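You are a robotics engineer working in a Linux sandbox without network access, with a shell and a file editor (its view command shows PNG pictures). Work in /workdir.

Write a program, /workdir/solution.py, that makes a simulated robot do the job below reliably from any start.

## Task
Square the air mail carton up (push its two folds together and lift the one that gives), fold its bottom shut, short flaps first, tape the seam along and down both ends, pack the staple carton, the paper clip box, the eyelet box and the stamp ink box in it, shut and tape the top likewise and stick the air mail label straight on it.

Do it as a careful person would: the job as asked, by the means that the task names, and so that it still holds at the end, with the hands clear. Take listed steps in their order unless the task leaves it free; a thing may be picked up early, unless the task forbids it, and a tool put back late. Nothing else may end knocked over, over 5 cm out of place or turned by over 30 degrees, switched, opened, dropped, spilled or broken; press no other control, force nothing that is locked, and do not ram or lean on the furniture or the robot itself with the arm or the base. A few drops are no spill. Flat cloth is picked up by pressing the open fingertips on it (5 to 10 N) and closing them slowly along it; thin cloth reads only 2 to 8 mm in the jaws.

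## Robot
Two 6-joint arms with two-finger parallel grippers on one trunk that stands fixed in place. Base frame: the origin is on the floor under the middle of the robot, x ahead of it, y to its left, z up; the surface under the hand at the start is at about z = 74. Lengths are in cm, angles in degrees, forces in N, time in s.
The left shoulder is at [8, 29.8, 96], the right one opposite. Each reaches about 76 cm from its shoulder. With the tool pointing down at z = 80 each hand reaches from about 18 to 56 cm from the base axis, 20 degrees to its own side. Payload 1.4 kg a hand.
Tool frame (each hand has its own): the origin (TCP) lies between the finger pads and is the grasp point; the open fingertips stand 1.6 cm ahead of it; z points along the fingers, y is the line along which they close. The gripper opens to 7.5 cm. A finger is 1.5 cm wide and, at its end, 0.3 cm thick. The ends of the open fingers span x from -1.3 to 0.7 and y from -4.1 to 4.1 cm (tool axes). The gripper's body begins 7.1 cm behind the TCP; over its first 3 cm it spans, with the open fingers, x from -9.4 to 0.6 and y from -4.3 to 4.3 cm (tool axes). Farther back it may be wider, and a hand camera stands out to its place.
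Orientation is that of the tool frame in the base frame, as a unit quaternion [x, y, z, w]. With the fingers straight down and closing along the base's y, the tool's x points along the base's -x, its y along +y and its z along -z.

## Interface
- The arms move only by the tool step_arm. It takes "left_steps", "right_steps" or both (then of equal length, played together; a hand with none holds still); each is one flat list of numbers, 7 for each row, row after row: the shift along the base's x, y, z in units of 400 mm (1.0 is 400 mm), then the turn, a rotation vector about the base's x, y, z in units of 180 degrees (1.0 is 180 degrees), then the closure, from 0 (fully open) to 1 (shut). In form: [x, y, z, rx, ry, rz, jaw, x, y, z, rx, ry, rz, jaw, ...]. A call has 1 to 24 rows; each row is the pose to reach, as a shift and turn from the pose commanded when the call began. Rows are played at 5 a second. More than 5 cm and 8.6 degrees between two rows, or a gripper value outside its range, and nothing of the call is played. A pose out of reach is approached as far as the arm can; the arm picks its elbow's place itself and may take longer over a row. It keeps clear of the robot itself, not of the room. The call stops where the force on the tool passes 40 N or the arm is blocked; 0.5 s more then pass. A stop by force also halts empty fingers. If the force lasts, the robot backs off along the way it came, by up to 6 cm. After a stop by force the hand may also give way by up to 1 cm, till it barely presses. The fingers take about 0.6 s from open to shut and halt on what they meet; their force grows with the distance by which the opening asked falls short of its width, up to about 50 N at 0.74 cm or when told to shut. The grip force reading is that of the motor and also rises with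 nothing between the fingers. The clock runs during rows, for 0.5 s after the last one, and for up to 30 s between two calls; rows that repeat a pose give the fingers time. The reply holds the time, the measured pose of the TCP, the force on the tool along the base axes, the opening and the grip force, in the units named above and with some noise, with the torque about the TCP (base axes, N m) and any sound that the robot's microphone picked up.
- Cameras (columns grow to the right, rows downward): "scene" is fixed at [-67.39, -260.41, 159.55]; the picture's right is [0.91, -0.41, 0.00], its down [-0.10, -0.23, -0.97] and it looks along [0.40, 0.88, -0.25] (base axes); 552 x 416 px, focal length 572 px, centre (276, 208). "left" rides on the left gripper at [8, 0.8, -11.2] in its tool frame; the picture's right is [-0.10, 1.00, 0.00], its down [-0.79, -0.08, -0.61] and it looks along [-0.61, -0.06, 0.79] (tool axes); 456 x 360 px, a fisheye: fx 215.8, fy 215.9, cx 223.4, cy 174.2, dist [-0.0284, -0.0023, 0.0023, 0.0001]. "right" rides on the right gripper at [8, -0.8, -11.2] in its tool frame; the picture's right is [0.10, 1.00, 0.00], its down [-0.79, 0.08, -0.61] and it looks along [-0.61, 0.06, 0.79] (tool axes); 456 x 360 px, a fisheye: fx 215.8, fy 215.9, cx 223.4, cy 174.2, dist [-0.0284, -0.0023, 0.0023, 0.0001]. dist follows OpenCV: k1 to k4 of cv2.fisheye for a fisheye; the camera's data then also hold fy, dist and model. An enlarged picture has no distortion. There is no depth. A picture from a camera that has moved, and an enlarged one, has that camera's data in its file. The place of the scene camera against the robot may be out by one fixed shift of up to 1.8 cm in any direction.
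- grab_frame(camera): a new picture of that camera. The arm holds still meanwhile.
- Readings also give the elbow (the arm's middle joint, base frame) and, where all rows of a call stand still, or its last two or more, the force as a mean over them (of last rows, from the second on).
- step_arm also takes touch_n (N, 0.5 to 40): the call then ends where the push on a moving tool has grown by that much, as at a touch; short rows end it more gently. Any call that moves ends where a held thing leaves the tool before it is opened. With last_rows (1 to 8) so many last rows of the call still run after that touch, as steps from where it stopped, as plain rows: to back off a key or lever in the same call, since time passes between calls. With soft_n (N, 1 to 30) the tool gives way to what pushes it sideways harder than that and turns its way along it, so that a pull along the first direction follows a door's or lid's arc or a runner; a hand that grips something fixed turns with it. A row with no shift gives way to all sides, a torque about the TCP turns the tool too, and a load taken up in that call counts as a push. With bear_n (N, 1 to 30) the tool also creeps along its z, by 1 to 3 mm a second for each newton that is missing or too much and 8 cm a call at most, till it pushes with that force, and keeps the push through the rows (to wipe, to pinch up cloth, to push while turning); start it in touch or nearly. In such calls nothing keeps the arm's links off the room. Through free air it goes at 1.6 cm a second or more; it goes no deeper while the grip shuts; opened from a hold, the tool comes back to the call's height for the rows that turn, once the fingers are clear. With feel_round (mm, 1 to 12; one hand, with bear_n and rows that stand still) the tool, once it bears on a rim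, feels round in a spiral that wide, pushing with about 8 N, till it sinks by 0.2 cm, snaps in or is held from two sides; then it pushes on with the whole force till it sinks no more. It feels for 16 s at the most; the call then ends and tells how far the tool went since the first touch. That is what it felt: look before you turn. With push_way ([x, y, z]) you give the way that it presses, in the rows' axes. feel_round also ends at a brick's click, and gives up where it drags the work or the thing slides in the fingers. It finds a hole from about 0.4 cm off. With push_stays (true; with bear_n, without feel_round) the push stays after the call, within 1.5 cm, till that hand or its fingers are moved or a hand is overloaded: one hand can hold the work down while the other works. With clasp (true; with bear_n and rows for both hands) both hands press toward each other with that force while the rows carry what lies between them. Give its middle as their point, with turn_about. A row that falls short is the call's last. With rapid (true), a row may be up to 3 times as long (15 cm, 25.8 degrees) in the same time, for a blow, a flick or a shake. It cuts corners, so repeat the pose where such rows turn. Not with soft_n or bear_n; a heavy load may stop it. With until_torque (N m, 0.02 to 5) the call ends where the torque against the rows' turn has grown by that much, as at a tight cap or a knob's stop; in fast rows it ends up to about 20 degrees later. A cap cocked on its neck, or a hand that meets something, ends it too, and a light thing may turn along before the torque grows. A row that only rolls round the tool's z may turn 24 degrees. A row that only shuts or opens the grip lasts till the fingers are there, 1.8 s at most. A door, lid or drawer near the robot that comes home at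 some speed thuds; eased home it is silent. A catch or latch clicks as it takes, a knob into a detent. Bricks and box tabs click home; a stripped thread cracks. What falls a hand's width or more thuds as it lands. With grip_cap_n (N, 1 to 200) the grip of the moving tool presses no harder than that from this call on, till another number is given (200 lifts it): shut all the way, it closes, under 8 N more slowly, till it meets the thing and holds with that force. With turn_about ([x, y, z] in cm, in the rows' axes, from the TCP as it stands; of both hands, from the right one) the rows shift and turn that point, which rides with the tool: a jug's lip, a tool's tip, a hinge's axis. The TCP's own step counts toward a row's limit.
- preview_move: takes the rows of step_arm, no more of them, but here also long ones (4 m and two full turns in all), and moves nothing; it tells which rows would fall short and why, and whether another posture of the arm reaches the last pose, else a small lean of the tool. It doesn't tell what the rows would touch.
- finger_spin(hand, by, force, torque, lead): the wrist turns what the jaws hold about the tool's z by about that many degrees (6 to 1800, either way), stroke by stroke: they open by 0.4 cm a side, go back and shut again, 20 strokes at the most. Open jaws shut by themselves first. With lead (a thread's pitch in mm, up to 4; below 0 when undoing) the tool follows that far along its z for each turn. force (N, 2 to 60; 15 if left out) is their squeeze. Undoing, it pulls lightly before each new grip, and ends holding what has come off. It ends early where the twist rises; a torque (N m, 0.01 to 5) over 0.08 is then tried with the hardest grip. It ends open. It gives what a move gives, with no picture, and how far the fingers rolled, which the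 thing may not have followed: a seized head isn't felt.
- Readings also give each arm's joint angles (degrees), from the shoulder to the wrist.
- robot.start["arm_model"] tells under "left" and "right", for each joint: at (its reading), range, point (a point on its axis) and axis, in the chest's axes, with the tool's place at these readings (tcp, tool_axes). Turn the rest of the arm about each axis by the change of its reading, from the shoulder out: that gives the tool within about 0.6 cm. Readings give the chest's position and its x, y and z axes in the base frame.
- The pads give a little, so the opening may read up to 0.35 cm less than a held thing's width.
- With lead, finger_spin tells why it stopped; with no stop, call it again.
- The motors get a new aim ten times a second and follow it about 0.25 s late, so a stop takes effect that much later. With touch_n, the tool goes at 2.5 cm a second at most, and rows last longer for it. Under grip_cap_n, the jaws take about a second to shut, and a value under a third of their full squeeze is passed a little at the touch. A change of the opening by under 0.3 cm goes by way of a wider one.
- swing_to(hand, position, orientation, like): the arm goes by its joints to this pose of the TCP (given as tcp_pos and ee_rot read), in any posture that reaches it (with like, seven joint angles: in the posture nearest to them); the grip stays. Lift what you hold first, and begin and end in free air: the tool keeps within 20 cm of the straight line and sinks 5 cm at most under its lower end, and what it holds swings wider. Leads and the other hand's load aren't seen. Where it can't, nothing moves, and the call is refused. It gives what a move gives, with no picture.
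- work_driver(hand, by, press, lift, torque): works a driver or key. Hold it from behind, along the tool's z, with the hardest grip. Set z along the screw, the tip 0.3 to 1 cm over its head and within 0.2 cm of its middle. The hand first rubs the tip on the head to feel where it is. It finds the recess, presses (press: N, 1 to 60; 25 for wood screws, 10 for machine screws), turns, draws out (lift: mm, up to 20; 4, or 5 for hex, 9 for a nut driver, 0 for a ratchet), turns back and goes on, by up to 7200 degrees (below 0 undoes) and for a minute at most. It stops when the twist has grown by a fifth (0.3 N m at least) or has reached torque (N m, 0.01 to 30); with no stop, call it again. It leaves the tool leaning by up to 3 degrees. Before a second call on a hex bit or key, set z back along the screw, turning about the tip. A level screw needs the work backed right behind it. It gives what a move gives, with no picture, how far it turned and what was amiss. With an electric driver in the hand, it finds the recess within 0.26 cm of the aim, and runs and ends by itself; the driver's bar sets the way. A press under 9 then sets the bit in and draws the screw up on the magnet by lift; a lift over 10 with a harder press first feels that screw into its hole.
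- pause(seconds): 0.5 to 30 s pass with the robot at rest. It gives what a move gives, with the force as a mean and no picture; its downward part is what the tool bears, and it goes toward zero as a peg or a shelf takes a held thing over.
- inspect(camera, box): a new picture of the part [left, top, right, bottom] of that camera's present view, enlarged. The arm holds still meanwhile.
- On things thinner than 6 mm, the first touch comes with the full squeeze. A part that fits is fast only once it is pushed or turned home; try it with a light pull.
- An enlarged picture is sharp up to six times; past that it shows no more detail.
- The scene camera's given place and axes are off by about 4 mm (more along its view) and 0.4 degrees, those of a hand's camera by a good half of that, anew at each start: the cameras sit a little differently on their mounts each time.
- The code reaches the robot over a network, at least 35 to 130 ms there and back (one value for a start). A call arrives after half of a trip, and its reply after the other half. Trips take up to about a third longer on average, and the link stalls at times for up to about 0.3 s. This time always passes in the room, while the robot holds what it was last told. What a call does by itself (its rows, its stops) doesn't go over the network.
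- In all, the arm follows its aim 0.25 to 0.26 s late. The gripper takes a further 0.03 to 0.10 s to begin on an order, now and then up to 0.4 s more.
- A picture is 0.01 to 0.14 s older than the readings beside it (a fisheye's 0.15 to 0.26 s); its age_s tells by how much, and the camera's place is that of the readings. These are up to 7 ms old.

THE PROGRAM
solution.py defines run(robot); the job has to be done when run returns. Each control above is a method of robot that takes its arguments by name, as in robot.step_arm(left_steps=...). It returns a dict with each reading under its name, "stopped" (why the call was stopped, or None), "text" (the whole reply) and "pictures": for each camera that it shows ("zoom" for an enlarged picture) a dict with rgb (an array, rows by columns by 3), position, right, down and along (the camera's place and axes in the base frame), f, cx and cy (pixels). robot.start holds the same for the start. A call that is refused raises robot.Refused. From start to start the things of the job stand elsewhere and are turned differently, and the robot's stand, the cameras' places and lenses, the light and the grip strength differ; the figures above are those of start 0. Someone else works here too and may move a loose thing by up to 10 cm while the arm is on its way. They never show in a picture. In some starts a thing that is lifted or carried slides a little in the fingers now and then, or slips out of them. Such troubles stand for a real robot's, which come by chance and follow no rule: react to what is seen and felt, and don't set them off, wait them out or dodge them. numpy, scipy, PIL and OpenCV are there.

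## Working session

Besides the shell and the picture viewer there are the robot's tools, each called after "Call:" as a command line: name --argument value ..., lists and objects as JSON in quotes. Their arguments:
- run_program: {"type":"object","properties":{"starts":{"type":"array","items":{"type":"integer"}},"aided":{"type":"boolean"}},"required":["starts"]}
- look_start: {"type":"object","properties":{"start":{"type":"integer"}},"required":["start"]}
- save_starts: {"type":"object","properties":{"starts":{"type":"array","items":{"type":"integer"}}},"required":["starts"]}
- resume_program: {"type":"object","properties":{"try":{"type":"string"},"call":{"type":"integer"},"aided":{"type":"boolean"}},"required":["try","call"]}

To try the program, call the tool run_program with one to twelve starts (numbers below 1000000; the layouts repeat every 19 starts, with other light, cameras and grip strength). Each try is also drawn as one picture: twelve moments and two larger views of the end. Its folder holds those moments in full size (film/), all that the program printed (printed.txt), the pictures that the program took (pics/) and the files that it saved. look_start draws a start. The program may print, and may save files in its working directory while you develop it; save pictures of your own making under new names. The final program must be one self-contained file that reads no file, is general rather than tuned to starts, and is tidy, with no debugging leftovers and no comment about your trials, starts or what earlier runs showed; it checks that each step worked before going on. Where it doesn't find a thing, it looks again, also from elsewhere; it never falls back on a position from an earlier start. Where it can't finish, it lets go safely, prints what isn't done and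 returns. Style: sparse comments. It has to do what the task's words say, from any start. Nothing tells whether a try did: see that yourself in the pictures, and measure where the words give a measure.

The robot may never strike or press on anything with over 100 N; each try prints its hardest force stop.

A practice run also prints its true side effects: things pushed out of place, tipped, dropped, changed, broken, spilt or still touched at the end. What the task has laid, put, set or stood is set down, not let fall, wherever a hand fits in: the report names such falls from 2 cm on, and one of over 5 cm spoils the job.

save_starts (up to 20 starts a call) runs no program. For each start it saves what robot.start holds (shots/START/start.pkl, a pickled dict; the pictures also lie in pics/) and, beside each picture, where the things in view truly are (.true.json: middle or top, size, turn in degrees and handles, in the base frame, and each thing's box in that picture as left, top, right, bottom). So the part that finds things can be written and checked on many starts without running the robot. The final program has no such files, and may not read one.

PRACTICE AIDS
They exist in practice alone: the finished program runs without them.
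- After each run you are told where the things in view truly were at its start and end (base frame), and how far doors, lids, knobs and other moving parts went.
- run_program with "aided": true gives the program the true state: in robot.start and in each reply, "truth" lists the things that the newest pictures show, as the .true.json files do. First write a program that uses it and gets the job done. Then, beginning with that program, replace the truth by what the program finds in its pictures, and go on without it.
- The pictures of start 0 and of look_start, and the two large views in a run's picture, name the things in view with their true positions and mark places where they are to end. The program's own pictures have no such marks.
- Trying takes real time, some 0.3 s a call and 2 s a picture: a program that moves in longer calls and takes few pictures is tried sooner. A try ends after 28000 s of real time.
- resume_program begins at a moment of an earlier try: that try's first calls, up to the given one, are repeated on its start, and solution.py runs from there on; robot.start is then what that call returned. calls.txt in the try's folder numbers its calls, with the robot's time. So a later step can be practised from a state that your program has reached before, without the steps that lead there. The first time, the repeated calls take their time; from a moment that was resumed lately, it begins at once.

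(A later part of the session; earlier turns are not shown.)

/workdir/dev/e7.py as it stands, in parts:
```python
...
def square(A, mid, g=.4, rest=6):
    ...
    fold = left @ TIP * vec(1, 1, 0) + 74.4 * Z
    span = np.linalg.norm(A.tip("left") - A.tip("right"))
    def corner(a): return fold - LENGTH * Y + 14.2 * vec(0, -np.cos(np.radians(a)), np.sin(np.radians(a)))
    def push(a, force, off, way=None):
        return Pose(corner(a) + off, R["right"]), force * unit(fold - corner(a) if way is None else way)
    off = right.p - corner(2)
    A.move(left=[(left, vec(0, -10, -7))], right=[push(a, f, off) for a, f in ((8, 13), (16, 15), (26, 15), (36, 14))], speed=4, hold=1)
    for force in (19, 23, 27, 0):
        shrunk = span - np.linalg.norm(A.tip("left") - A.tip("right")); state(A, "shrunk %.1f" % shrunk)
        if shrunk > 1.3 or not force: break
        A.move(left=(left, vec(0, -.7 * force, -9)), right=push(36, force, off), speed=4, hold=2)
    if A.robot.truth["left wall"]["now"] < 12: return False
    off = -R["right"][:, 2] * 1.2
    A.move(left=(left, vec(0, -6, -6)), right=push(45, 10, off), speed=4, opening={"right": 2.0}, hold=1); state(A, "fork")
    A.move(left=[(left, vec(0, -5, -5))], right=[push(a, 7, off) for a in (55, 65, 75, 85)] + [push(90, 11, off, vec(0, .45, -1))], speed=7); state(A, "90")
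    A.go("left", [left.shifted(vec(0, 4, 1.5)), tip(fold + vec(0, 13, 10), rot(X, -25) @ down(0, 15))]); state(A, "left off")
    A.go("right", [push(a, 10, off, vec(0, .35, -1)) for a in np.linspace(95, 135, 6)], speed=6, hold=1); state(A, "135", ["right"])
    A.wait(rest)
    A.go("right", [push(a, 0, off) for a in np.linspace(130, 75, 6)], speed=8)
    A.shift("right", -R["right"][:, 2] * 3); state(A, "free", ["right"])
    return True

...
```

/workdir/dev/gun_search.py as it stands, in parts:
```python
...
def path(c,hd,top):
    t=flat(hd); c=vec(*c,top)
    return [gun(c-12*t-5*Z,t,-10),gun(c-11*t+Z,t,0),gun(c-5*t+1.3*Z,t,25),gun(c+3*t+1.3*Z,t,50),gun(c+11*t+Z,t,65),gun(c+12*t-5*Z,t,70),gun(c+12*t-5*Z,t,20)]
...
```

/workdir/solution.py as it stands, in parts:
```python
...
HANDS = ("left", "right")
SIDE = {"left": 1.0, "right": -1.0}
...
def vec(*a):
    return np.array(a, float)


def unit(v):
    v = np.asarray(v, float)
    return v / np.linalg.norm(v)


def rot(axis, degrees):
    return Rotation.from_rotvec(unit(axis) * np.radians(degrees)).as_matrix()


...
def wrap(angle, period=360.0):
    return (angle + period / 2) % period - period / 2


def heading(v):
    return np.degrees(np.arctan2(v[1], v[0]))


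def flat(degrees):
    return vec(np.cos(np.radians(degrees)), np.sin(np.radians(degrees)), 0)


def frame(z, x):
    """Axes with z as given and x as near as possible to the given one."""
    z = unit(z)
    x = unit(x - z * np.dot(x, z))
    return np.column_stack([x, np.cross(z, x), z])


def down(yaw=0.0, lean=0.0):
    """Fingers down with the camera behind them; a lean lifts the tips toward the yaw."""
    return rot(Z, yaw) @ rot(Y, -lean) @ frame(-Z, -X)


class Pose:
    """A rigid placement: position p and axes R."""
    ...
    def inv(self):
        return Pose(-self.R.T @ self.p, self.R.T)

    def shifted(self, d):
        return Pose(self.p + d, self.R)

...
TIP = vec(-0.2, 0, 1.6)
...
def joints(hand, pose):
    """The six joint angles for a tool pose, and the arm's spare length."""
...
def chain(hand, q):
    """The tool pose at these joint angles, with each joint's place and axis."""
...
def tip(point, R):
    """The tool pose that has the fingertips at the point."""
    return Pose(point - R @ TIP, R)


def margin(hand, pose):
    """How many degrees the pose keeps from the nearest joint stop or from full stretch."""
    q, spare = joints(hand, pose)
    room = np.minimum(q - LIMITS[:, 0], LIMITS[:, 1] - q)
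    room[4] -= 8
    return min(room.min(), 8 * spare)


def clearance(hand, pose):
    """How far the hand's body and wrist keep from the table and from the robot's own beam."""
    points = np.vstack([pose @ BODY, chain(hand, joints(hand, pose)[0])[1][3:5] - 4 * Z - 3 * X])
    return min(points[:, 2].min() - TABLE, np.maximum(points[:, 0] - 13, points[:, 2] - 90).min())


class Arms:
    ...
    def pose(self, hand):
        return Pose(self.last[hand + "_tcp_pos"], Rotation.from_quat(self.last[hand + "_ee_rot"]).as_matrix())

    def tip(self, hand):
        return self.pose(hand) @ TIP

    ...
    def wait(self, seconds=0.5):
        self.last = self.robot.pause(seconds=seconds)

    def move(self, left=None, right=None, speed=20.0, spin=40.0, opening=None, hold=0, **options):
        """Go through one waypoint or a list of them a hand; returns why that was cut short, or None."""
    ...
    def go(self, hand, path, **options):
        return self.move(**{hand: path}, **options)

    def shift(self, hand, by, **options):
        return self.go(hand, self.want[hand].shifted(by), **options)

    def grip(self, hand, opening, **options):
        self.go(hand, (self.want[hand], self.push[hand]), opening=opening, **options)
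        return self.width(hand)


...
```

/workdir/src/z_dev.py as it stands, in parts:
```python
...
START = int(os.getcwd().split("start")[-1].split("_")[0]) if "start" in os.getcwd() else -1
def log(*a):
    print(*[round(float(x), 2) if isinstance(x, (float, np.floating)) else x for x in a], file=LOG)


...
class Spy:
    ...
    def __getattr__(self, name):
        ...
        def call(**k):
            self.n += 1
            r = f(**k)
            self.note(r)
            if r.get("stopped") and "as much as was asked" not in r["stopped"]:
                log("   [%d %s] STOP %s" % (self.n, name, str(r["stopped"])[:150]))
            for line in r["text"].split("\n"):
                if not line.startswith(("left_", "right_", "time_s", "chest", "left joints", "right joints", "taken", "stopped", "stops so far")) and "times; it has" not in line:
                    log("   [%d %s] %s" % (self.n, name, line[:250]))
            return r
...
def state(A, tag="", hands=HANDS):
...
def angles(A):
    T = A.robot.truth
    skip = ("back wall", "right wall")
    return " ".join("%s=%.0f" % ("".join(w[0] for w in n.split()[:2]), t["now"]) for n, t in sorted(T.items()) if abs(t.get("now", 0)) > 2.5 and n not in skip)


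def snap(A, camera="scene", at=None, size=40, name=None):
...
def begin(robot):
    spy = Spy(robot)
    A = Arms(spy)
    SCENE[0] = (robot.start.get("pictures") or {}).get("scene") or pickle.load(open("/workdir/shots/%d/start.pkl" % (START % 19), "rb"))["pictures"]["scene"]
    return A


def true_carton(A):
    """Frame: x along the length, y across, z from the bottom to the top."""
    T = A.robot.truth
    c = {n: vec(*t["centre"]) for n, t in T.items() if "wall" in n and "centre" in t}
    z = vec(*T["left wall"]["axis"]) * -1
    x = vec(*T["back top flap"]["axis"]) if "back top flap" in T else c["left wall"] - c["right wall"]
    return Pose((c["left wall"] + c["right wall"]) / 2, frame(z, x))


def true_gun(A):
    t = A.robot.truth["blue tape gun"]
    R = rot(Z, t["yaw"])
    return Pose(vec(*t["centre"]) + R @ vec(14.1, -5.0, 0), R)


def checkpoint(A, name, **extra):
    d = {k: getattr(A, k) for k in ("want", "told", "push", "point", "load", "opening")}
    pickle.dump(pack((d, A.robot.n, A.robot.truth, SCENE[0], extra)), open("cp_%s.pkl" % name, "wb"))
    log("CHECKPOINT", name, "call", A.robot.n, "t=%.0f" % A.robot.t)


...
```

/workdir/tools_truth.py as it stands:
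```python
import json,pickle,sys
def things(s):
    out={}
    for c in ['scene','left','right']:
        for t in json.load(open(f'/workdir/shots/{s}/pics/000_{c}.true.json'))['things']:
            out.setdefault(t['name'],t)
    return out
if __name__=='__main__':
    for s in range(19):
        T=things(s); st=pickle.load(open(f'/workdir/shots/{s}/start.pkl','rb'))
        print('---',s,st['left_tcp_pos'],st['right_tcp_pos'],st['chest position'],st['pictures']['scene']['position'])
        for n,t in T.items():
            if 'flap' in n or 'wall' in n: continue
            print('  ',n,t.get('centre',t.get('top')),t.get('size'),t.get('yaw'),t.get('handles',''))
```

View /workdir/pics/layouts.png

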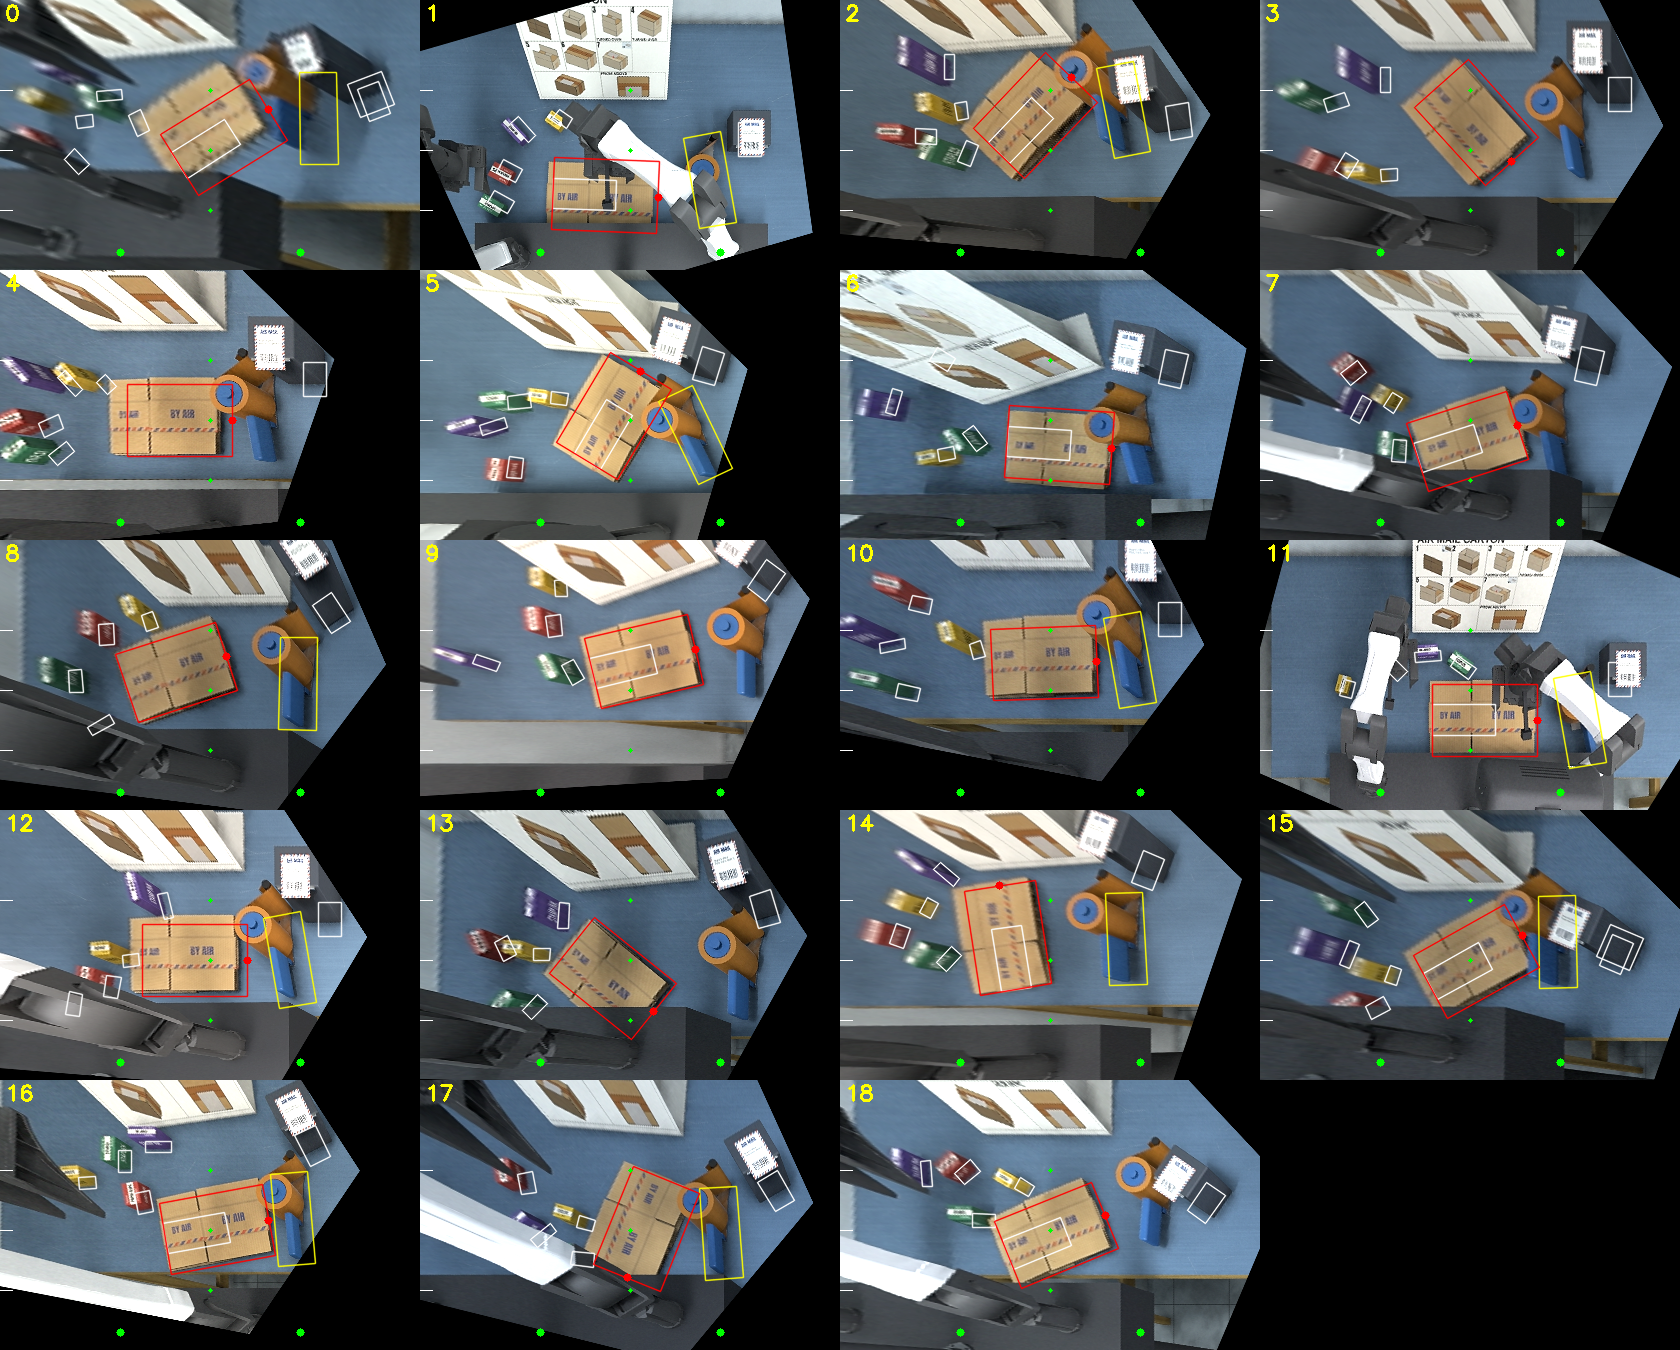

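```bash
cd /workdir; cat > dev/lib1.py <<'EOF'
LENGTH, WIDTH, CARD, FLAP = 21.0, 14.0, 0.38, 7.0
FWD, REV, COM = Pose((-23, 3.3, -.7), down(0)), Pose((-19.3, 3.3, -.7), down(180)), vec(-12, 4.5, 0)

def square(A, mid, g=.5, rest=4):
    R = {"left": rot(X, -40) @ down(), "right": rot(X, 40) @ down()}
    def at(h, y, z): return tip(vec(mid[0], mid[1] + SIDE[h] * y, z), R[h])
    def both(f, **o): return A.move(**{h: f(h) for h in HANDS}, **o)
    def here(h): return Pose(A.pose(h).p * vec(0, 1, 1) + A.want[h].p * X, R[h])
    both(lambda h: at(h, 20.5, 82), opening={"left": 0, "right": g})
    both(lambda h: (at(h, 20.5, 74.3), -4 * Z), speed=7, hold=1); state(A, "table")
    z = {h: A.tip(h)[2] for h in HANDS}
    both(lambda h: (at(h, 16.0, z[h]), vec(0, -SIDE[h] * 1.5, -3.5)), speed=4, hold=1); state(A, "slid")
    both(lambda h: (here(h), vec(0, -SIDE[h] * 7, -4)), speed=4, hold=1); state(A, "held")
    left, right = here("left"), here("right")
    A.move(left=(left, vec(0, -9, -7)), right=(right, vec(0, 10, -1)), speed=4, hold=1); state(A, "pre")
    left, right = here("left"), here("right")
    fold = left @ TIP * vec(1, 1, 0) + 74.4 * Z
    span = np.linalg.norm(A.tip("left") - A.tip("right"))
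    def corner(a): return fold - LENGTH * Y + 14.2 * vec(0, -np.cos(np.radians(a)), np.sin(np.radians(a)))
    def push(a, force, off, way=None):
        return Pose(corner(a) + off, R["right"]), force * unit(fold - corner(a) if way is None else way)
    off = right.p - corner(2)
    A.move(left=[(left, vec(0, -10, -7))], right=[push(a, f, off) for a, f in ((8, 13), (16, 15), (26, 15), (36, 14))], speed=4, hold=1)
    for force in (19, 23, 27, 0):
        shrunk = span - np.linalg.norm(A.tip("left") - A.tip("right")); state(A, "shrunk %.1f" % shrunk)
        if shrunk > 1.3 or not force: break
        A.move(left=(left, vec(0, -.7 * force, -9)), right=push(36, force, off), speed=4, hold=2)
    if A.robot.truth["left wall"]["now"] < 12: return False
    off = -R["right"][:, 2] * 1.2
    A.move(left=(left, vec(0, -6, -6)), right=push(45, 10, off), speed=4, opening={"right": 2.0}, hold=1); state(A, "fork")
    A.move(left=[(left, vec(0, -5, -5))], right=[push(a, 7, off) for a in (55, 65, 75, 85)] + [push(90, 11, off, vec(0, .45, -1))], speed=7); state(A, "90")
    A.go("left", [left.shifted(vec(0, 4, 1.5)), tip(fold + vec(0, 13, 10), rot(X, -25) @ down(0, 15))]); state(A, "left off")
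    A.go("right", [push(a, 10, off, vec(0, .35, -1)) for a in np.linspace(95, 135, 6)], speed=6, hold=1); state(A, "135", ["right"])
    A.wait(rest)
    A.go("right", [push(a, 0, off) for a in np.linspace(130, 75, 6)], speed=8)
    A.shift("right", -R["right"][:, 2] * 3); state(A, "free", ["right"])
    return True

def facing(h, hd, pitch, swing, roll):
    return rot(Z, hd) @ rot(Y, pitch) @ rot(Z, -SIDE[h] * swing) @ frame(X, -Z) @ rot(Z, SIDE[h] * roll)

def clasp_poses(mid, hd, pitch, swing=52, out=0):
    return {h: Pose(mid + SIDE[h] * (10.9 + out) * flat(hd + 90), facing(h, hd, pitch, swing, -90)) @ Pose((-.7, 0, -1.6)) for h in HANDS}

def clasp_way(A, keys, force, **o):
    return A.move(**{h: [(clasp_poses(*k)[h], -SIDE[h] * force * flat(k[1] + 90)) for k in keys] for h in HANDS}, **o)

def quarter(A, mid, hd, goal, tag, force=6, p0=30, span=90, top=89.8):
    P = clasp_poses(mid, hd, p0, out=3)
    log(tag, [round(margin(h, P[h])) for h in HANDS], [round(clearance(h, P[h]), 1) for h in HANDS])
    Q = clasp_poses(mid + 8 * Z, hd, p0 + 25, out=6)
    A.move(**{h: [Q[h], P[h]] for h in HANDS}, opening=7.5)
    clasp_way(A, [(mid, hd, p0)], force, speed=4, hold=1); state(A, "clasped"); snap(A, at=mid, size=60, name=tag + "clasped")
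    keys = [(mid + (goal - mid) * vec(1, 1, 0) * t + (top - mid[2]) * min(2.2 * t + .15, 1) * Z, hd * (1 - t), p0 + span * t) for t in np.linspace(0, 1, 9)]
    log([round(min(margin(h, clasp_poses(*k)[h]) for h in HANDS)) for k in keys])
    clasp_way(A, keys, force, speed=8, spin=25, hold=1); state(A, "turned"); snap(A, at=goal, size=60, name=tag + "turned")
    C = true_carton(A); log(C.p, C.R[:, 2], C.R[:, 0])
    clasp_way(A, [(goal - .5 * Z, 0, p0 + span)], force, speed=4, hold=1); state(A, "set")
    P, Q = clasp_poses(goal, 0, p0 + span), clasp_poses(goal, 0, p0 + span, out=4)
    A.move(**{h: [P[h], Q[h]] for h in HANDS}, speed=5); snap(A, at=goal, size=60, name=tag + "set")
    C = true_carton(A); log(C.p, C.R[:, 2], C.R[:, 0], angles(A))
    return C

def gun_at(p, hd, th):
    t = flat(hd)
    u = -(np.cos(np.radians(th)) * Z + np.sin(np.radians(th)) * t)
    v = -(np.cos(np.radians(th)) * t - np.sin(np.radians(th)) * Z)
    return Pose(p, np.column_stack([u, v, np.cross(u, v)]))

def by_joints(h, a, b, n=6):
    qa, qb = joints(h, a)[0], joints(h, b)[0]
    return [chain(h, qa + t * (qb - qa))[0] for t in np.linspace(0, 1, n + 1)[1:]]

def take_gun(A, G, grip):
    A.go("right", by_joints("right", A.want["right"], (G @ grip).shifted(12 * Z)), opening=5.5)
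    A.go("right", G @ grip, speed=10, hold=1)
    A.grip("right", 0); state(A, "gripped", ["right"])
    A.load["right"] = (4.5 * Z, grip.inv() @ COM); A.point["right"] = grip.inv().p
    A.shift("right", 13 * Z, speed=8)

def put_gun(A, G, grip):
    H = G @ grip
    A.go("right", by_joints("right", A.want["right"], H.shifted(13 * Z)), spin=30, speed=14); A.go("right", H, speed=8, hold=1)
    A.load["right"] = (0 * Z, TIP); A.point["right"] = TIP
    A.go("right", H); A.grip("right", 5.5); A.shift("right", 12 * Z)

def lid(A):
    C = true_carton(A)
    hd = wrap(heading(C.R[:, 0]) - 90, 180) + 90
    return Pose(C.p + 5.1 * Z, rot(Z, hd))

def fold(A, L, tag):
    """L: middle of the rim, x along the seam to the left"""
    hd = heading(L.R[:, 0]) - 90
    t, n = L.R[:, 0], L.R[:, 1]
    R = {h: facing(h, hd, 85, 42, 90) for h in HANDS}
    def on(h, hinge, inward, a, force, r=5.3):
        c, s = np.cos(np.radians(a)), np.sin(np.radians(a))
        normal = c * inward - s * Z
        return tip(hinge + r * (c * Z + s * inward) - .5 * normal, R[h]), force * normal
    def short(h, a, force=0): return on(h, L.p - .4 * Z + SIDE[h] * 10.7 * t, -SIDE[h] * t, a, force)
    log("margins", [[round(margin(h, short(h, a)[0])) for h in HANDS] for a in (-25, 45, 130)])
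    A.move(**{h: by_joints(h, A.want[h], short(h, -25)[0].shifted(SIDE[h] * 4 * t)) + [short(h, -25)] for h in HANDS}, opening=0)
    for arc in ((0, 20, 45), (65, 90), (110, 132)):
        A.move(**{h: [short(h, a, 2) for a in arc] for h in HANDS}, speed=6, hold=1); state(A, "short %d" % arc[-1])
    snap(A, at=L.p, size=50, name=tag + "short"); A.wait(2)
    A.move(**{h: [short(h, 90), short(h, 60), short(h, 60)[0].shifted(6.5 * Z)] for h in HANDS}, speed=10); snap(A, at=L.p, size=50, name=tag + "short_free"); state(A, "free")
    L = lid(A); t, n = L.R[:, 0], L.R[:, 1]; log(L.p, heading(t))
    def long(h, a, force=0): return on(h, L.p + SIDE[h] * (7.2 * n + 2 * t), -SIDE[h] * n, a, force)
    log("margins", [[round(margin(h, long(h, a)[0])) for h in HANDS] for a in (-25, 45, 90)])
    A.move(**{h: [long(h, -30)[0].shifted(4.5 * Z), long(h, -30)] for h in HANDS}, speed=12)
    for arc in ((0, 20, 45), (65, 92)):
        A.move(**{h: [long(h, a, 3) for a in arc] for h in HANDS}, speed=6, hold=1); state(A, "long %d" % arc[-1])
    A.move(**{h: long(h, 92, 6) for h in HANDS}, speed=6, hold=1); state(A, "long hard")
    snap(A, at=L.p, size=50, name=tag + "long")
    L = lid(A); t, n = L.R[:, 0], L.R[:, 1]; log(L.p, heading(t))
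    A.go("left", (tip(L @ (3, 0, .3), R["left"]), -6 * Z), opening=3.6, speed=3)
    A.go("left", (tip(L @ (7, 0, .3), R["left"]), -6 * Z), speed=4)
    A.go("left", (tip(L @ (7, 0, .3), R["left"]), -10 * Z), speed=4); state(A, "across")
    A.go("right", [A.want["right"], A.want["right"].shifted(5 * Z - 5 * t), A.want["right"].shifted(6 * Z - 16 * t)]); snap(A, at=L.p, size=50, name=tag + "held"); state(A, "held")
    snap(A, "left", name=tag + "held_left")
EOF
cat > dev/e9.py <<'EOF'
def run(robot):
    A = begin(robot)
    k = START // 19
    A.robot.truth.setdefault("blue tape gun", {"centre": [39.9, -21.6, 76.9], "yaw": 10.0})
    take_gun(A, true_gun(A), FWD)
    park = Pose(vec(36, -35, 76.9) + rot(Z, 52) @ vec(10.8, -5.75, 0), rot(Z, 52))
    put_gun(A, park, FWD)
    snap(A)
    y0 = A.robot.truth["inside"]["top"][1] - 7
    A.move(left=tip(vec(38, 31, 88), down()), right=tip(vec(40, -12, 88), down()), opening=0)
    if not square(A, vec(40, y0, 74), [.4, .5, .6, .7][k % 4]): return
    snap(A, at=(40, 18, 80), size=50, name="squared"); C = true_carton(A); log(C.p, C.R[:, 2], C.R[:, 0], angles(A))
    checkpoint(A, "squared")
    quarter(A, C.p, heading(C.R[:, 0]) - 90, vec(42, -4, 86.1), "q1")
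    checkpoint(A, "stood")
    fold(A, lid(A), "b")
    checkpoint(A, "folded")
    take_gun(A, true_gun(A), REV)
    L = lid(A); hd = heading(L.R[:, 0])
    def at(a, b, th): return gun_at(L @ (a, 0, b), hd, th) @ REV
    A.go("right", by_joints("right", A.want["right"], at(-17, 0, -3), 8) + [at(-15, -5, -3)], spin=30, speed=14, hold=1); state(A, "over")
    snap(A, at=L.p, size=50, name="over"); snap(A, "left", name="over_left")
    checkpoint(A, "over")
    N = [3, 6, 3, 6][k % 4]; t = L.R[:, 0]
    A.go("right", (at(-12.2, -5, -3), N * t), speed=3, hold=2); state(A, "wall")
    A.go("right", (at(-12.2, -.5, -3), N * t), speed=3, hold=1); state(A, "up"); snap(A, at=L @ (-10, 0, 0), size=25, name="up")
    A.go("right", [(at(-11.8, 1.1, 0), N * unit(t - Z)), (at(-10.5, 1.5, 0), -N * Z), (at(-4, 1.5, 5), -N * Z)], speed=3, hold=1); state(A, "top")
    snap(A, at=L @ (-10, 0, 0), size=25, name="top"); snap(A, "left", name="top_left")
    log([v for n, v in A.robot.truth.items() if "tape" in n])
    checkpoint(A, "top")
EOF
cat > mk.sh <<'EOF'
#!/bin/bash
# usage: mk.sh files...  -> solution.py = src/[a-y]*.py + dev aids + the files
cd /workdir; cat src/[a-y]*.py src/z_dev.py "$@" > solution.py; python3 -m py_compile solution.py && echo built
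EOF
./mk.sh dev/lib1.py dev/e9.py; python3 dev/fake.py 4 9000 | grep -v "^\["
```

```text
built
   [1 step_arm] 
   [2 step_arm] 
   [3 step_arm] 
   [4 step_arm] 
   [5 step_arm] 
   [6 step_arm] 
   [7 step_arm] 
   [8 step_arm] 
   [9 step_arm] 
   [10 grab_frame] 
   [11 step_arm] 
   [12 step_arm] 
   [13 step_arm] 
   [14 step_arm] 
   [15 step_arm] 
   [16 step_arm] 
   [17 step_arm] 
   [18 step_arm] 
   [19 step_arm] 
   [20 step_arm] 
   [21 step_arm] 
   [22 pause] 
   [23 step_arm] 
   [24 step_arm] 
   [25 inspect] 
CHECKPOINT squared call 25 t=51
q1 [11, -3] [np.float64(-4.4), np.float64(-4.4)]
   [26 step_arm] 
   [27 step_arm] 
   [28 inspect] 
   [29 step_arm] 
   [30 step_arm] 
   [31 inspect] 
   [32 step_arm] 
   [33 step_arm] 
   [34 inspect] 
CHECKPOINT stood call 34 t=66
margins [[22, 46], [36, 50], [39, 50]]
   [35 step_arm] 
   [36 step_arm] 
   [37 step_arm] 
   [38 step_arm] 
   [39 step_arm] 
   [40 inspect] 
   [41 pause] 
   [42 step_arm] 
   [43 inspect] 
margins [[33, 37], [42, 51], [41, 52]]
   [44 step_arm] 
   [45 step_arm] 
   [46 step_arm] 
   [47 step_arm] 
   [48 inspect] 
   [49 step_arm] 
   [50 step_arm] 
   [51 step_arm] 
   [52 step_arm] 
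   [53 inspect] 
   [54 grab_frame] 
CHECKPOINT folded call 54 t=96
   [55 step_arm] 
   [56 step_arm] 
   [57 step_arm] 
   [58 step_arm] 
   [59 step_arm] 
   [60 step_arm] 
   [61 inspect] 
   [62 grab_frame] 
CHECKPOINT over call 62 t=115
   [63 step_arm] 
   [64 step_arm] 
   [65 inspect] 
   [66 step_arm] 
   [67 inspect] 
   [68 grab_frame] 
CHECKPOINT top call 68 t=124
```

```bash
cd /workdir; python3 - <<'EOF'
s=open('dev/e9.py').read()
s=s.replace('''    checkpoint(A, "squared")
''','''    checkpoint(A, "squared")
    low = C.p - 2.5 * Z; hd = heading(C.R[:, 0]) - 90
    P, Q = clasp_poses(low, hd, 80, 42, out=3), clasp_poses(low + 12 * Z, hd, 80, 42, out=5)
    log([round(margin(h, P[h])) for h in HANDS])
    A.move(**{h: [Q[h], P[h]] for h in HANDS}, opening=7.5)
    clasp_way(A, [(low, hd, 80, 42)], 4, speed=4, hold=1); state(A, "carry")
    goal = vec(42, 5, low[2])
    clasp_way(A, [(low + Z, hd, 80, 42), (goal + Z, 0, 80, 42), (goal, 0, 80, 42)], 4, speed=10, hold=1); state(A, "carried")
    A.move(**{h: [clasp_poses(goal, 0, 80, 42)[h], clasp_poses(goal, 0, 80, 42, out=4)[h]] for h in HANDS}, speed=8)
    snap(A, at=goal, size=50, name="carried"); C = true_carton(A); log(C.p, C.R[:, 2], C.R[:, 0], angles(A))
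''')
open('dev/e9.py','w').write(s)
s=open('src/z_dev.py').read()
s=s.replace('''            for line in r["text"].split("\\n"):
                if not''','''            for line in r["text"].split("\\n"):
                if line and not''')
open('src/z_dev.py','w').write(s)
EOF
./mk.sh dev/lib1.py dev/e9.py; python3 dev/fake.py 4 9000 | grep -v "^\[[0-9]*\] " | head -20; python3 - <<'EOF'
import sys; sys.path.insert(0,'/workdir/src')
from a_core import *
exec(open('/workdir/dev/lib1.py').read())
for mid,p,s in ((vec(40,17,79),80,42),(vec(42,5,81.4),30,52),(vec(42,-4,86),120,52),(vec(42,-4,89.8),120,52)):
    P=clasp_poses(mid,0,p,s); print([round(margin(h,P[h])) for h in HANDS],[round(clearance(h,P[h]),1) for h in HANDS])
EOF
```

```text
built
[40.  10.  74.6] [ 1. -0. -0.] [0. 1. 0.] lw=90
CHECKPOINT squared call 25 t=51
[37, 6]
[40.  10.  74.6] [ 1. -0. -0.] [0. 1. 0.] lw=90
q1 [11, -3] [np.float64(-4.4), np.float64(-4.4)]
[0, 13, 12, 13, 16, 20, 23, 19, 6]
[40.  10.  74.6] [ 1. -0. -0.] [0. 1. 0.]
[40.  10.  74.6] [ 1. -0. -0.] [0. 1. 0.] lw=90
CHECKPOINT stood call 39 t=73
margins [[22, 46], [36, 50], [39, 50]]
[40.  10.  79.7] 90.0
margins [[33, 37], [42, 51], [41, 52]]
[40.  10.  79.7] 90.0
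CHECKPOINT folded call 59 t=103
CHECKPOINT over call 67 t=122
[{'centre': [39.9, -21.6, 76.9], 'yaw': 10.0}]
CHECKPOINT top call 73 t=132

[38, -9] [np.float64(4.0), np.float64(4.0)]
[22, 12] [np.float64(2.4), np.float64(2.4)]
[16, 12] [np.float64(7.6), np.float64(7.6)]
[16, 6] [np.float64(11.4), np.float64(11.4)]
```

Call:
run_program --starts '[4,23,42]' --aided true

```text
start 4: the program ran to its end; ended at 134 s after 74 calls; force stops 2, the hardest at 40 N; side effects: air carton back is still touched; ac gun is still touched; picture: runs/012_start4/film.png
truly, at the start (base frame, cm): staple carton middle [28.8, 49.4, 75.5], turned -51.0 degrees; air mail carton inside top [35.5, 17.0, 81.3], turned -90.0 degrees; paper clip box middle [38.0, 52.9, 75.2], turned 113.0 degrees; eyelet box middle [51.8, 34.5, 75.4], turned 41.0 degrees; stamp ink box middle [52.1, 46.6, 75.7], turned -137.0 degrees; air mail label middle [53.5, -35.0, 81.5], turned -90.0 degrees; air mail carton back bottom flap middle [31.4, 3.0, 75.1], turned to 0.0 degrees (shut 90.0, open 0.0); air mail carton right bottom flap middle [31.8, -0.5, 74.4], turned to -0.0 degrees (shut 90.0, open 0.0); air mail carton back wall middle [40.0, 3.0, 75.1], turned to 178.0 degrees (shut 90.0, open 0.0); air mail carton front bottom flap middle [31.4, 17.0, 74.2], turned to 0.0 degrees (shut 90.0, open 0.0); air mail carton right wall middle [40.0, -0.5, 74.4], turned to 2.0 degrees (shut 90.0, open 0.0); air mail carton left bottom flap middle [31.8, 20.5, 74.8], turned to 0.0 degrees (shut 90.0, open 0.0); air mail carton left wall middle [40.0, 20.5, 74.8], turned to 2.0 degrees (shut 90.0, open 0.0); air mail carton back top flap middle [48.6, 3.0, 75.1], turned to 0.0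 degrees (shut 90.0, open 0.0); air mail carton front top flap middle [48.6, 17.0, 74.2], turned to 0.0 degrees (shut 90.0, open 0.0); air mail carton left top flap middle [48.2, 20.5, 74.8], turned to 0.0 degrees (shut 90.0, open 0.0)
truly, at the end (base frame, cm): staple carton middle [28.8, 49.4, 75.5], turned -51.0 degrees; air mail carton inside top [34.5, 25.0, 83.1], turned -80.0 degrees; paper clip box middle [38.0, 52.9, 75.2], turned 113.0 degrees; eyelet box middle [52.8, 36.1, 75.4], turned 32.0 degrees; stamp ink box middle [52.1, 46.6, 75.7], turned -137.0 degrees; air mail label middle [53.5, -35.0, 81.5], turned -90.0 degrees; blue tape gun middle [43.0, -0.9, 95.0], turned -99.0 degrees; air mail carton left wall middle [38.5, 28.1, 76.5], turned to 5.6 degrees (shut 90.0, open 0.0); air mail carton front bottom flap middle [30.6, 23.0, 76.1], turned to 0.6 degrees (shut 90.0, open 0.0); air mail carton left bottom flap middle [30.4, 26.7, 76.5], turned to -0.0 degrees (shut 90.0, open 0.0); air mail carton back wall middle [41.5, 11.3, 80.3], turned to 174.4 degrees (shut 90.0, open 0.0); air mail carton front top flap middle [47.6, 26.0, 76.1], turned to 0.6 degrees (shut 90.0, open 0.0); air mail carton back bottom flap middle [33.0, 9.8, 80.3], turned to 0.0 degrees (shut 90.0, open 0.0); air mail carton left top flap middle [46.6, 29.6, 76.5], turned to -0.0 degrees (shut 90.0, open 0.0); air mail carton right wall middle [42.1, 7.7, 79.9], turned to 5.6 degrees (shut 90.0, open 0.0); air mail carton back top flap middle [50.0, 12.8, 80.3], turned to 0.0 degrees (shut 90.0, open 0.0)
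truly, parts that move: air mail carton back bottom flap turns from 90 (shut) to 0 (open) degrees: 0 at the start, 0 to 0 on the way, 0 at the end; air mail carton right bottom flap turns from 90 (shut) to 0 (open) degrees: -0 at the start, -0 to 0.1 on the way, 0.1 at the end; air mail carton back wall turns from 90 (shut) to 0 (open) degrees: 178 at the start, 45 to 178 on the way, 174.4 at the end; air mail carton front bottom flap turns from 90 (shut) to 0 (open) degrees: 0 at the start, 0 to 0.9 on the way, 0.6 at the end; air mail carton right wall turns from 90 (shut) to 0 (open) degrees: 2 at the start, 2 to 135 on the way, 5.6 at the end; air mail carton left bottom flap turns from 90 (shut) to 0 (open) degrees: 0 at the start, 0 to 0 on the way, -0 at the end; air mail carton left wall turns from 90 (shut) to 0 (open) degrees: 2 at the start, 2 to 135 on the way, 5.6 at the end; air mail carton back top flap turns from 90 (shut) to 0 (open) degrees: 0 at the start, 0 to 0 on the way, 0 at the end

start 23: the program ran to its end; ended at 137 s after 75 calls; force stops 2, the hardest at 40 N; side effects: ac gun is still touched; picture: runs/012_start23/film.png
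truly, at the start (base frame, cm): staple carton middle [28.8, 49.4, 75.5], turned -51.0 degrees; air mail carton inside top [35.5, 17.0, 81.3], turned -90.0 degrees; paper clip box middle [38.0, 52.9, 75.2], turned 113.0 degrees; eyelet box middle [51.8, 34.5, 75.4], turned 41.0 degrees; stamp ink box middle [52.1, 46.6, 75.7], turned -137.0 degrees; air mail label middle [53.5, -35.0, 81.5], turned -90.0 degrees; air mail carton back bottom flap middle [31.4, 3.0, 75.1], turned to 0.0 degrees (shut 90.0, open 0.0); air mail carton right bottom flap middle [31.8, -0.5, 74.4], turned to -0.0 degrees (shut 90.0, open 0.0); air mail carton back wall middle [40.0, 3.0, 75.1], turned to 178.0 degrees (shut 90.0, open 0.0); air mail carton left bottom flap middle [31.8, 20.5, 74.8], turned to 0.0 degrees (shut 90.0, open 0.0); air mail carton right wall middle [40.0, -0.5, 74.4], turned to 2.0 degrees (shut 90.0, open 0.0); air mail carton front bottom flap middle [31.4, 17.0, 74.2], turned to 0.0 degrees (shut 90.0, open 0.0); air mail carton left wall middle [40.0, 20.5, 74.8], turned to 2.0 degrees (shut 90.0, open 0.0); air mail carton back top flap middle [48.6, 3.0, 75.1], turned to 0.0 degrees (shut 90.0, open 0.0); air mail carton front top flap middle [48.6, 17.0, 74.2], turned to 0.0 degrees (shut 90.0, open 0.0); air mail carton left top flap middle [48.2, 20.5, 74.8], turned to 0.0 degrees (shut 90.0, open 0.0)
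truly, at the end (base frame, cm): staple carton middle [28.8, 49.4, 75.5], turned -51.0 degrees; air mail carton inside top [41.0, 22.0, 81.3], turned -99.0 degrees; paper clip box middle [38.0, 52.9, 75.2], turned 113.0 degrees; eyelet box middle [51.8, 34.5, 75.4], turned 41.0 degrees; stamp ink box middle [52.1, 46.6, 75.7], turned -137.0 degrees; air mail label middle [53.5, -35.0, 81.5], turned -90.0 degrees; air mail carton left wall middle [46.0, 25.1, 76.7], turned to 18.1 degrees (shut 90.0, open 0.0); blue tape gun middle [45.2, 5.4, 95.0], turned -42.0 degrees; air mail carton left bottom flap middle [37.9, 26.4, 76.7], turned to 0.0 degrees (shut 90.0, open 0.0); air mail carton front bottom flap middle [36.9, 22.6, 74.2], turned to 0.3 degrees (shut 90.0, open 0.0); air mail carton back wall middle [43.4, 8.1, 78.9], turned to 161.9 degrees (shut 90.0, open 0.0); air mail carton back bottom flap middle [34.9, 9.5, 78.9], turned to 0.0 degrees (shut 90.0, open 0.0); air mail carton left top flap middle [54.2, 23.9, 76.7], turned to 0.0 degrees (shut 90.0, open 0.0); air mail carton back top flap middle [51.9, 6.8, 78.9], turned to 0.0 degrees (shut 90.0, open 0.0); air mail carton right wall middle [42.8, 4.3, 76.4], turned to 18.1 degrees (shut 90.0, open 0.0); air mail carton right bottom flap middle [34.7, 5.5, 76.4], turned to -0.0 degrees (shut 90.0, open 0.0)
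truly, parts that move: air mail carton back bottom flap turns from 90 (shut) to 0 (open) degrees: 0 at the start, 0 to 0 on the way, 0 at the end; air mail carton right bottom flap turns from 90 (shut) to 0 (open) degrees: -0 at the start, -0 to -0 on the way, -0 at the end; air mail carton back wall turns from 90 (shut) to 0 (open) degrees: 178 at the start, 45 to 178 on the way, 161.9 at the end; air mail carton left bottom flap turns from 90 (shut) to 0 (open) degrees: 0 at the start, 0 to 0 on the way, 0 at the end; air mail carton right wall turns from 90 (shut) to 0 (open) degrees: 2 at the start, 2 to 135 on the way, 18.1 at the end; air mail carton front bottom flap turns from 90 (shut) to 0 (open) degrees: 0 at the start, 0 to 0.3 on the way, 0.3 at the end; air mail carton left wall turns from 90 (shut) to 0 (open) degrees: 2 at the start, 2 to 135 on the way, 18.1 at the end; air mail carton back top flap turns from 90 (shut) to 0 (open) degrees: 0 at the start, 0 to 0 on the way, 0 at the end

start 42: the program ran to its end; ended at 138 s after 74 calls; force stops 1, the hardest at 40 N; side effects: ac gun is still touched; air carton left bottom is still touched; picture: runs/012_start42/film.png
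truly, at the start (base frame, cm): staple carton middle [28.8, 49.4, 75.5], turned -51.0 degrees; air mail carton inside top [35.5, 17.0, 81.3], turned -90.0 degrees; paper clip box middle [38.0, 52.9, 75.2], turned 113.0 degrees; eyelet box middle [51.8, 34.5, 75.4], turned 41.0 degrees; stamp ink box middle [52.1, 46.6, 75.7], turned -137.0 degrees; air mail label middle [53.5, -35.0, 81.5], turned -90.0 degrees; air mail carton back bottom flap middle [31.4, 3.0, 75.1], turned to 0.0 degrees (shut 90.0, open 0.0); air mail carton right bottom flap middle [31.8, -0.5, 74.4], turned to -0.0 degrees (shut 90.0, open 0.0); air mail carton back wall middle [40.0, 3.0, 75.1], turned to 178.0 degrees (shut 90.0, open 0.0); air mail carton left bottom flap middle [31.8, 20.5, 74.8], turned to 0.0 degrees (shut 90.0, open 0.0); air mail carton right wall middle [40.0, -0.5, 74.4], turned to 2.0 degrees (shut 90.0, open 0.0); air mail carton left wall middle [40.0, 20.5, 74.8], turned to 2.0 degrees (shut 90.0, open 0.0); air mail carton front bottom flap middle [31.4, 17.0, 74.2], turned to 0.0 degrees (shut 90.0, open 0.0); air mail carton left top flap middle [48.2, 20.5, 74.8], turned to 0.0 degrees (shut 90.0, open 0.0); air mail carton back top flap middle [48.6, 3.0, 75.1], turned to 0.0 degrees (shut 90.0, open 0.0); blue tape gun middle [39.9, -21.6, 76.9], turned 10.0 degrees
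truly, at the end (base frame, cm): air mail carton middle [29.6, 8.8, 86.1], turned -100.0 degrees; paper clip box middle [38.0, 52.9, 75.2], turned 113.0 degrees; air mail label middle [53.5, -35.0, 81.5], turned -90.0 degrees; blue tape gun middle [34.4, -5.7, 106.6], turned -161.0 degrees; air mail carton left bottom flap middle [37.7, 14.3, 91.3], turned to 82.6 degrees (shut 90.0, open 0.0); air mail carton front bottom flap middle [29.6, 8.8, 94.8], turned to -1.2 degrees (shut 90.0, open 0.0); air mail carton right bottom flap middle [35.5, 0.0, 91.9], turned to 73.2 degrees (shut 90.0, open 0.0); air mail carton back wall middle [43.6, 5.6, 86.1], turned to 92.8 degrees (shut 90.0, open 0.0); air mail carton right wall middle [34.8, -3.3, 86.1], turned to 87.2 degrees (shut 90.0, open 0.0); air mail carton left wall middle [38.5, 17.7, 86.1], turned to 87.2 degrees (shut 90.0, open 0.0); air mail carton back bottom flap middle [43.7, 5.6, 94.8], turned to -1.4 degrees (shut 90.0, open 0.0); air mail carton front top flap middle [29.6, 8.8, 77.5], turned to 0.2 degrees (shut 90.0, open 0.0); air mail carton back top flap middle [43.7, 5.6, 77.5], turned to -1.1 degrees (shut 90.0, open 0.0); air mail carton right top flap middle [34.7, -3.3, 77.9], turned to 0.0 degrees (shut 90.0, open 0.0); air mail carton left top flap middle [38.5, 17.7, 77.9], turned to -0.0 degrees (shut 90.0, open 0.0); leaflet middle [77.9, 12.0, 87.3], turned -90.0 degrees
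truly, parts that move: air mail carton back bottom flap turns from 90 (shut) to 0 (open) degrees: 0 at the start, -4.8 to 2.1 on the way, -1.4 at the end; air mail carton right bottom flap turns from 90 (shut) to 0 (open) degrees: -0 at the start, -0 to 129.5 on the way, 73.2 at the end; air mail carton back wall turns from 90 (shut) to 0 (open) degrees: 178 at the start, 45 to 178 on the way, 92.8 at the end; air mail carton left bottom flap turns from 90 (shut) to 0 (open) degrees: 0 at the start, 0 to 138.3 on the way, 82.6 at the end; air mail carton right wall turns from 90 (shut) to 0 (open) degrees: 2 at the start, 2 to 135 on the way, 87.2 at the end; air mail carton left wall turns from 90 (shut) to 0 (open) degrees: 2 at the start, 2 to 135 on the way, 87.2 at the end; air mail carton front bottom flap turns from 90 (shut) to 0 (open) degrees: 0 at the start, -1.6 to 0.1 on the way, -1.2 at the end; air mail carton left top flap turns from 90 (shut) to 0 (open) degrees: 0 at the start, 0 to 0 on the way, -0 at the end
```

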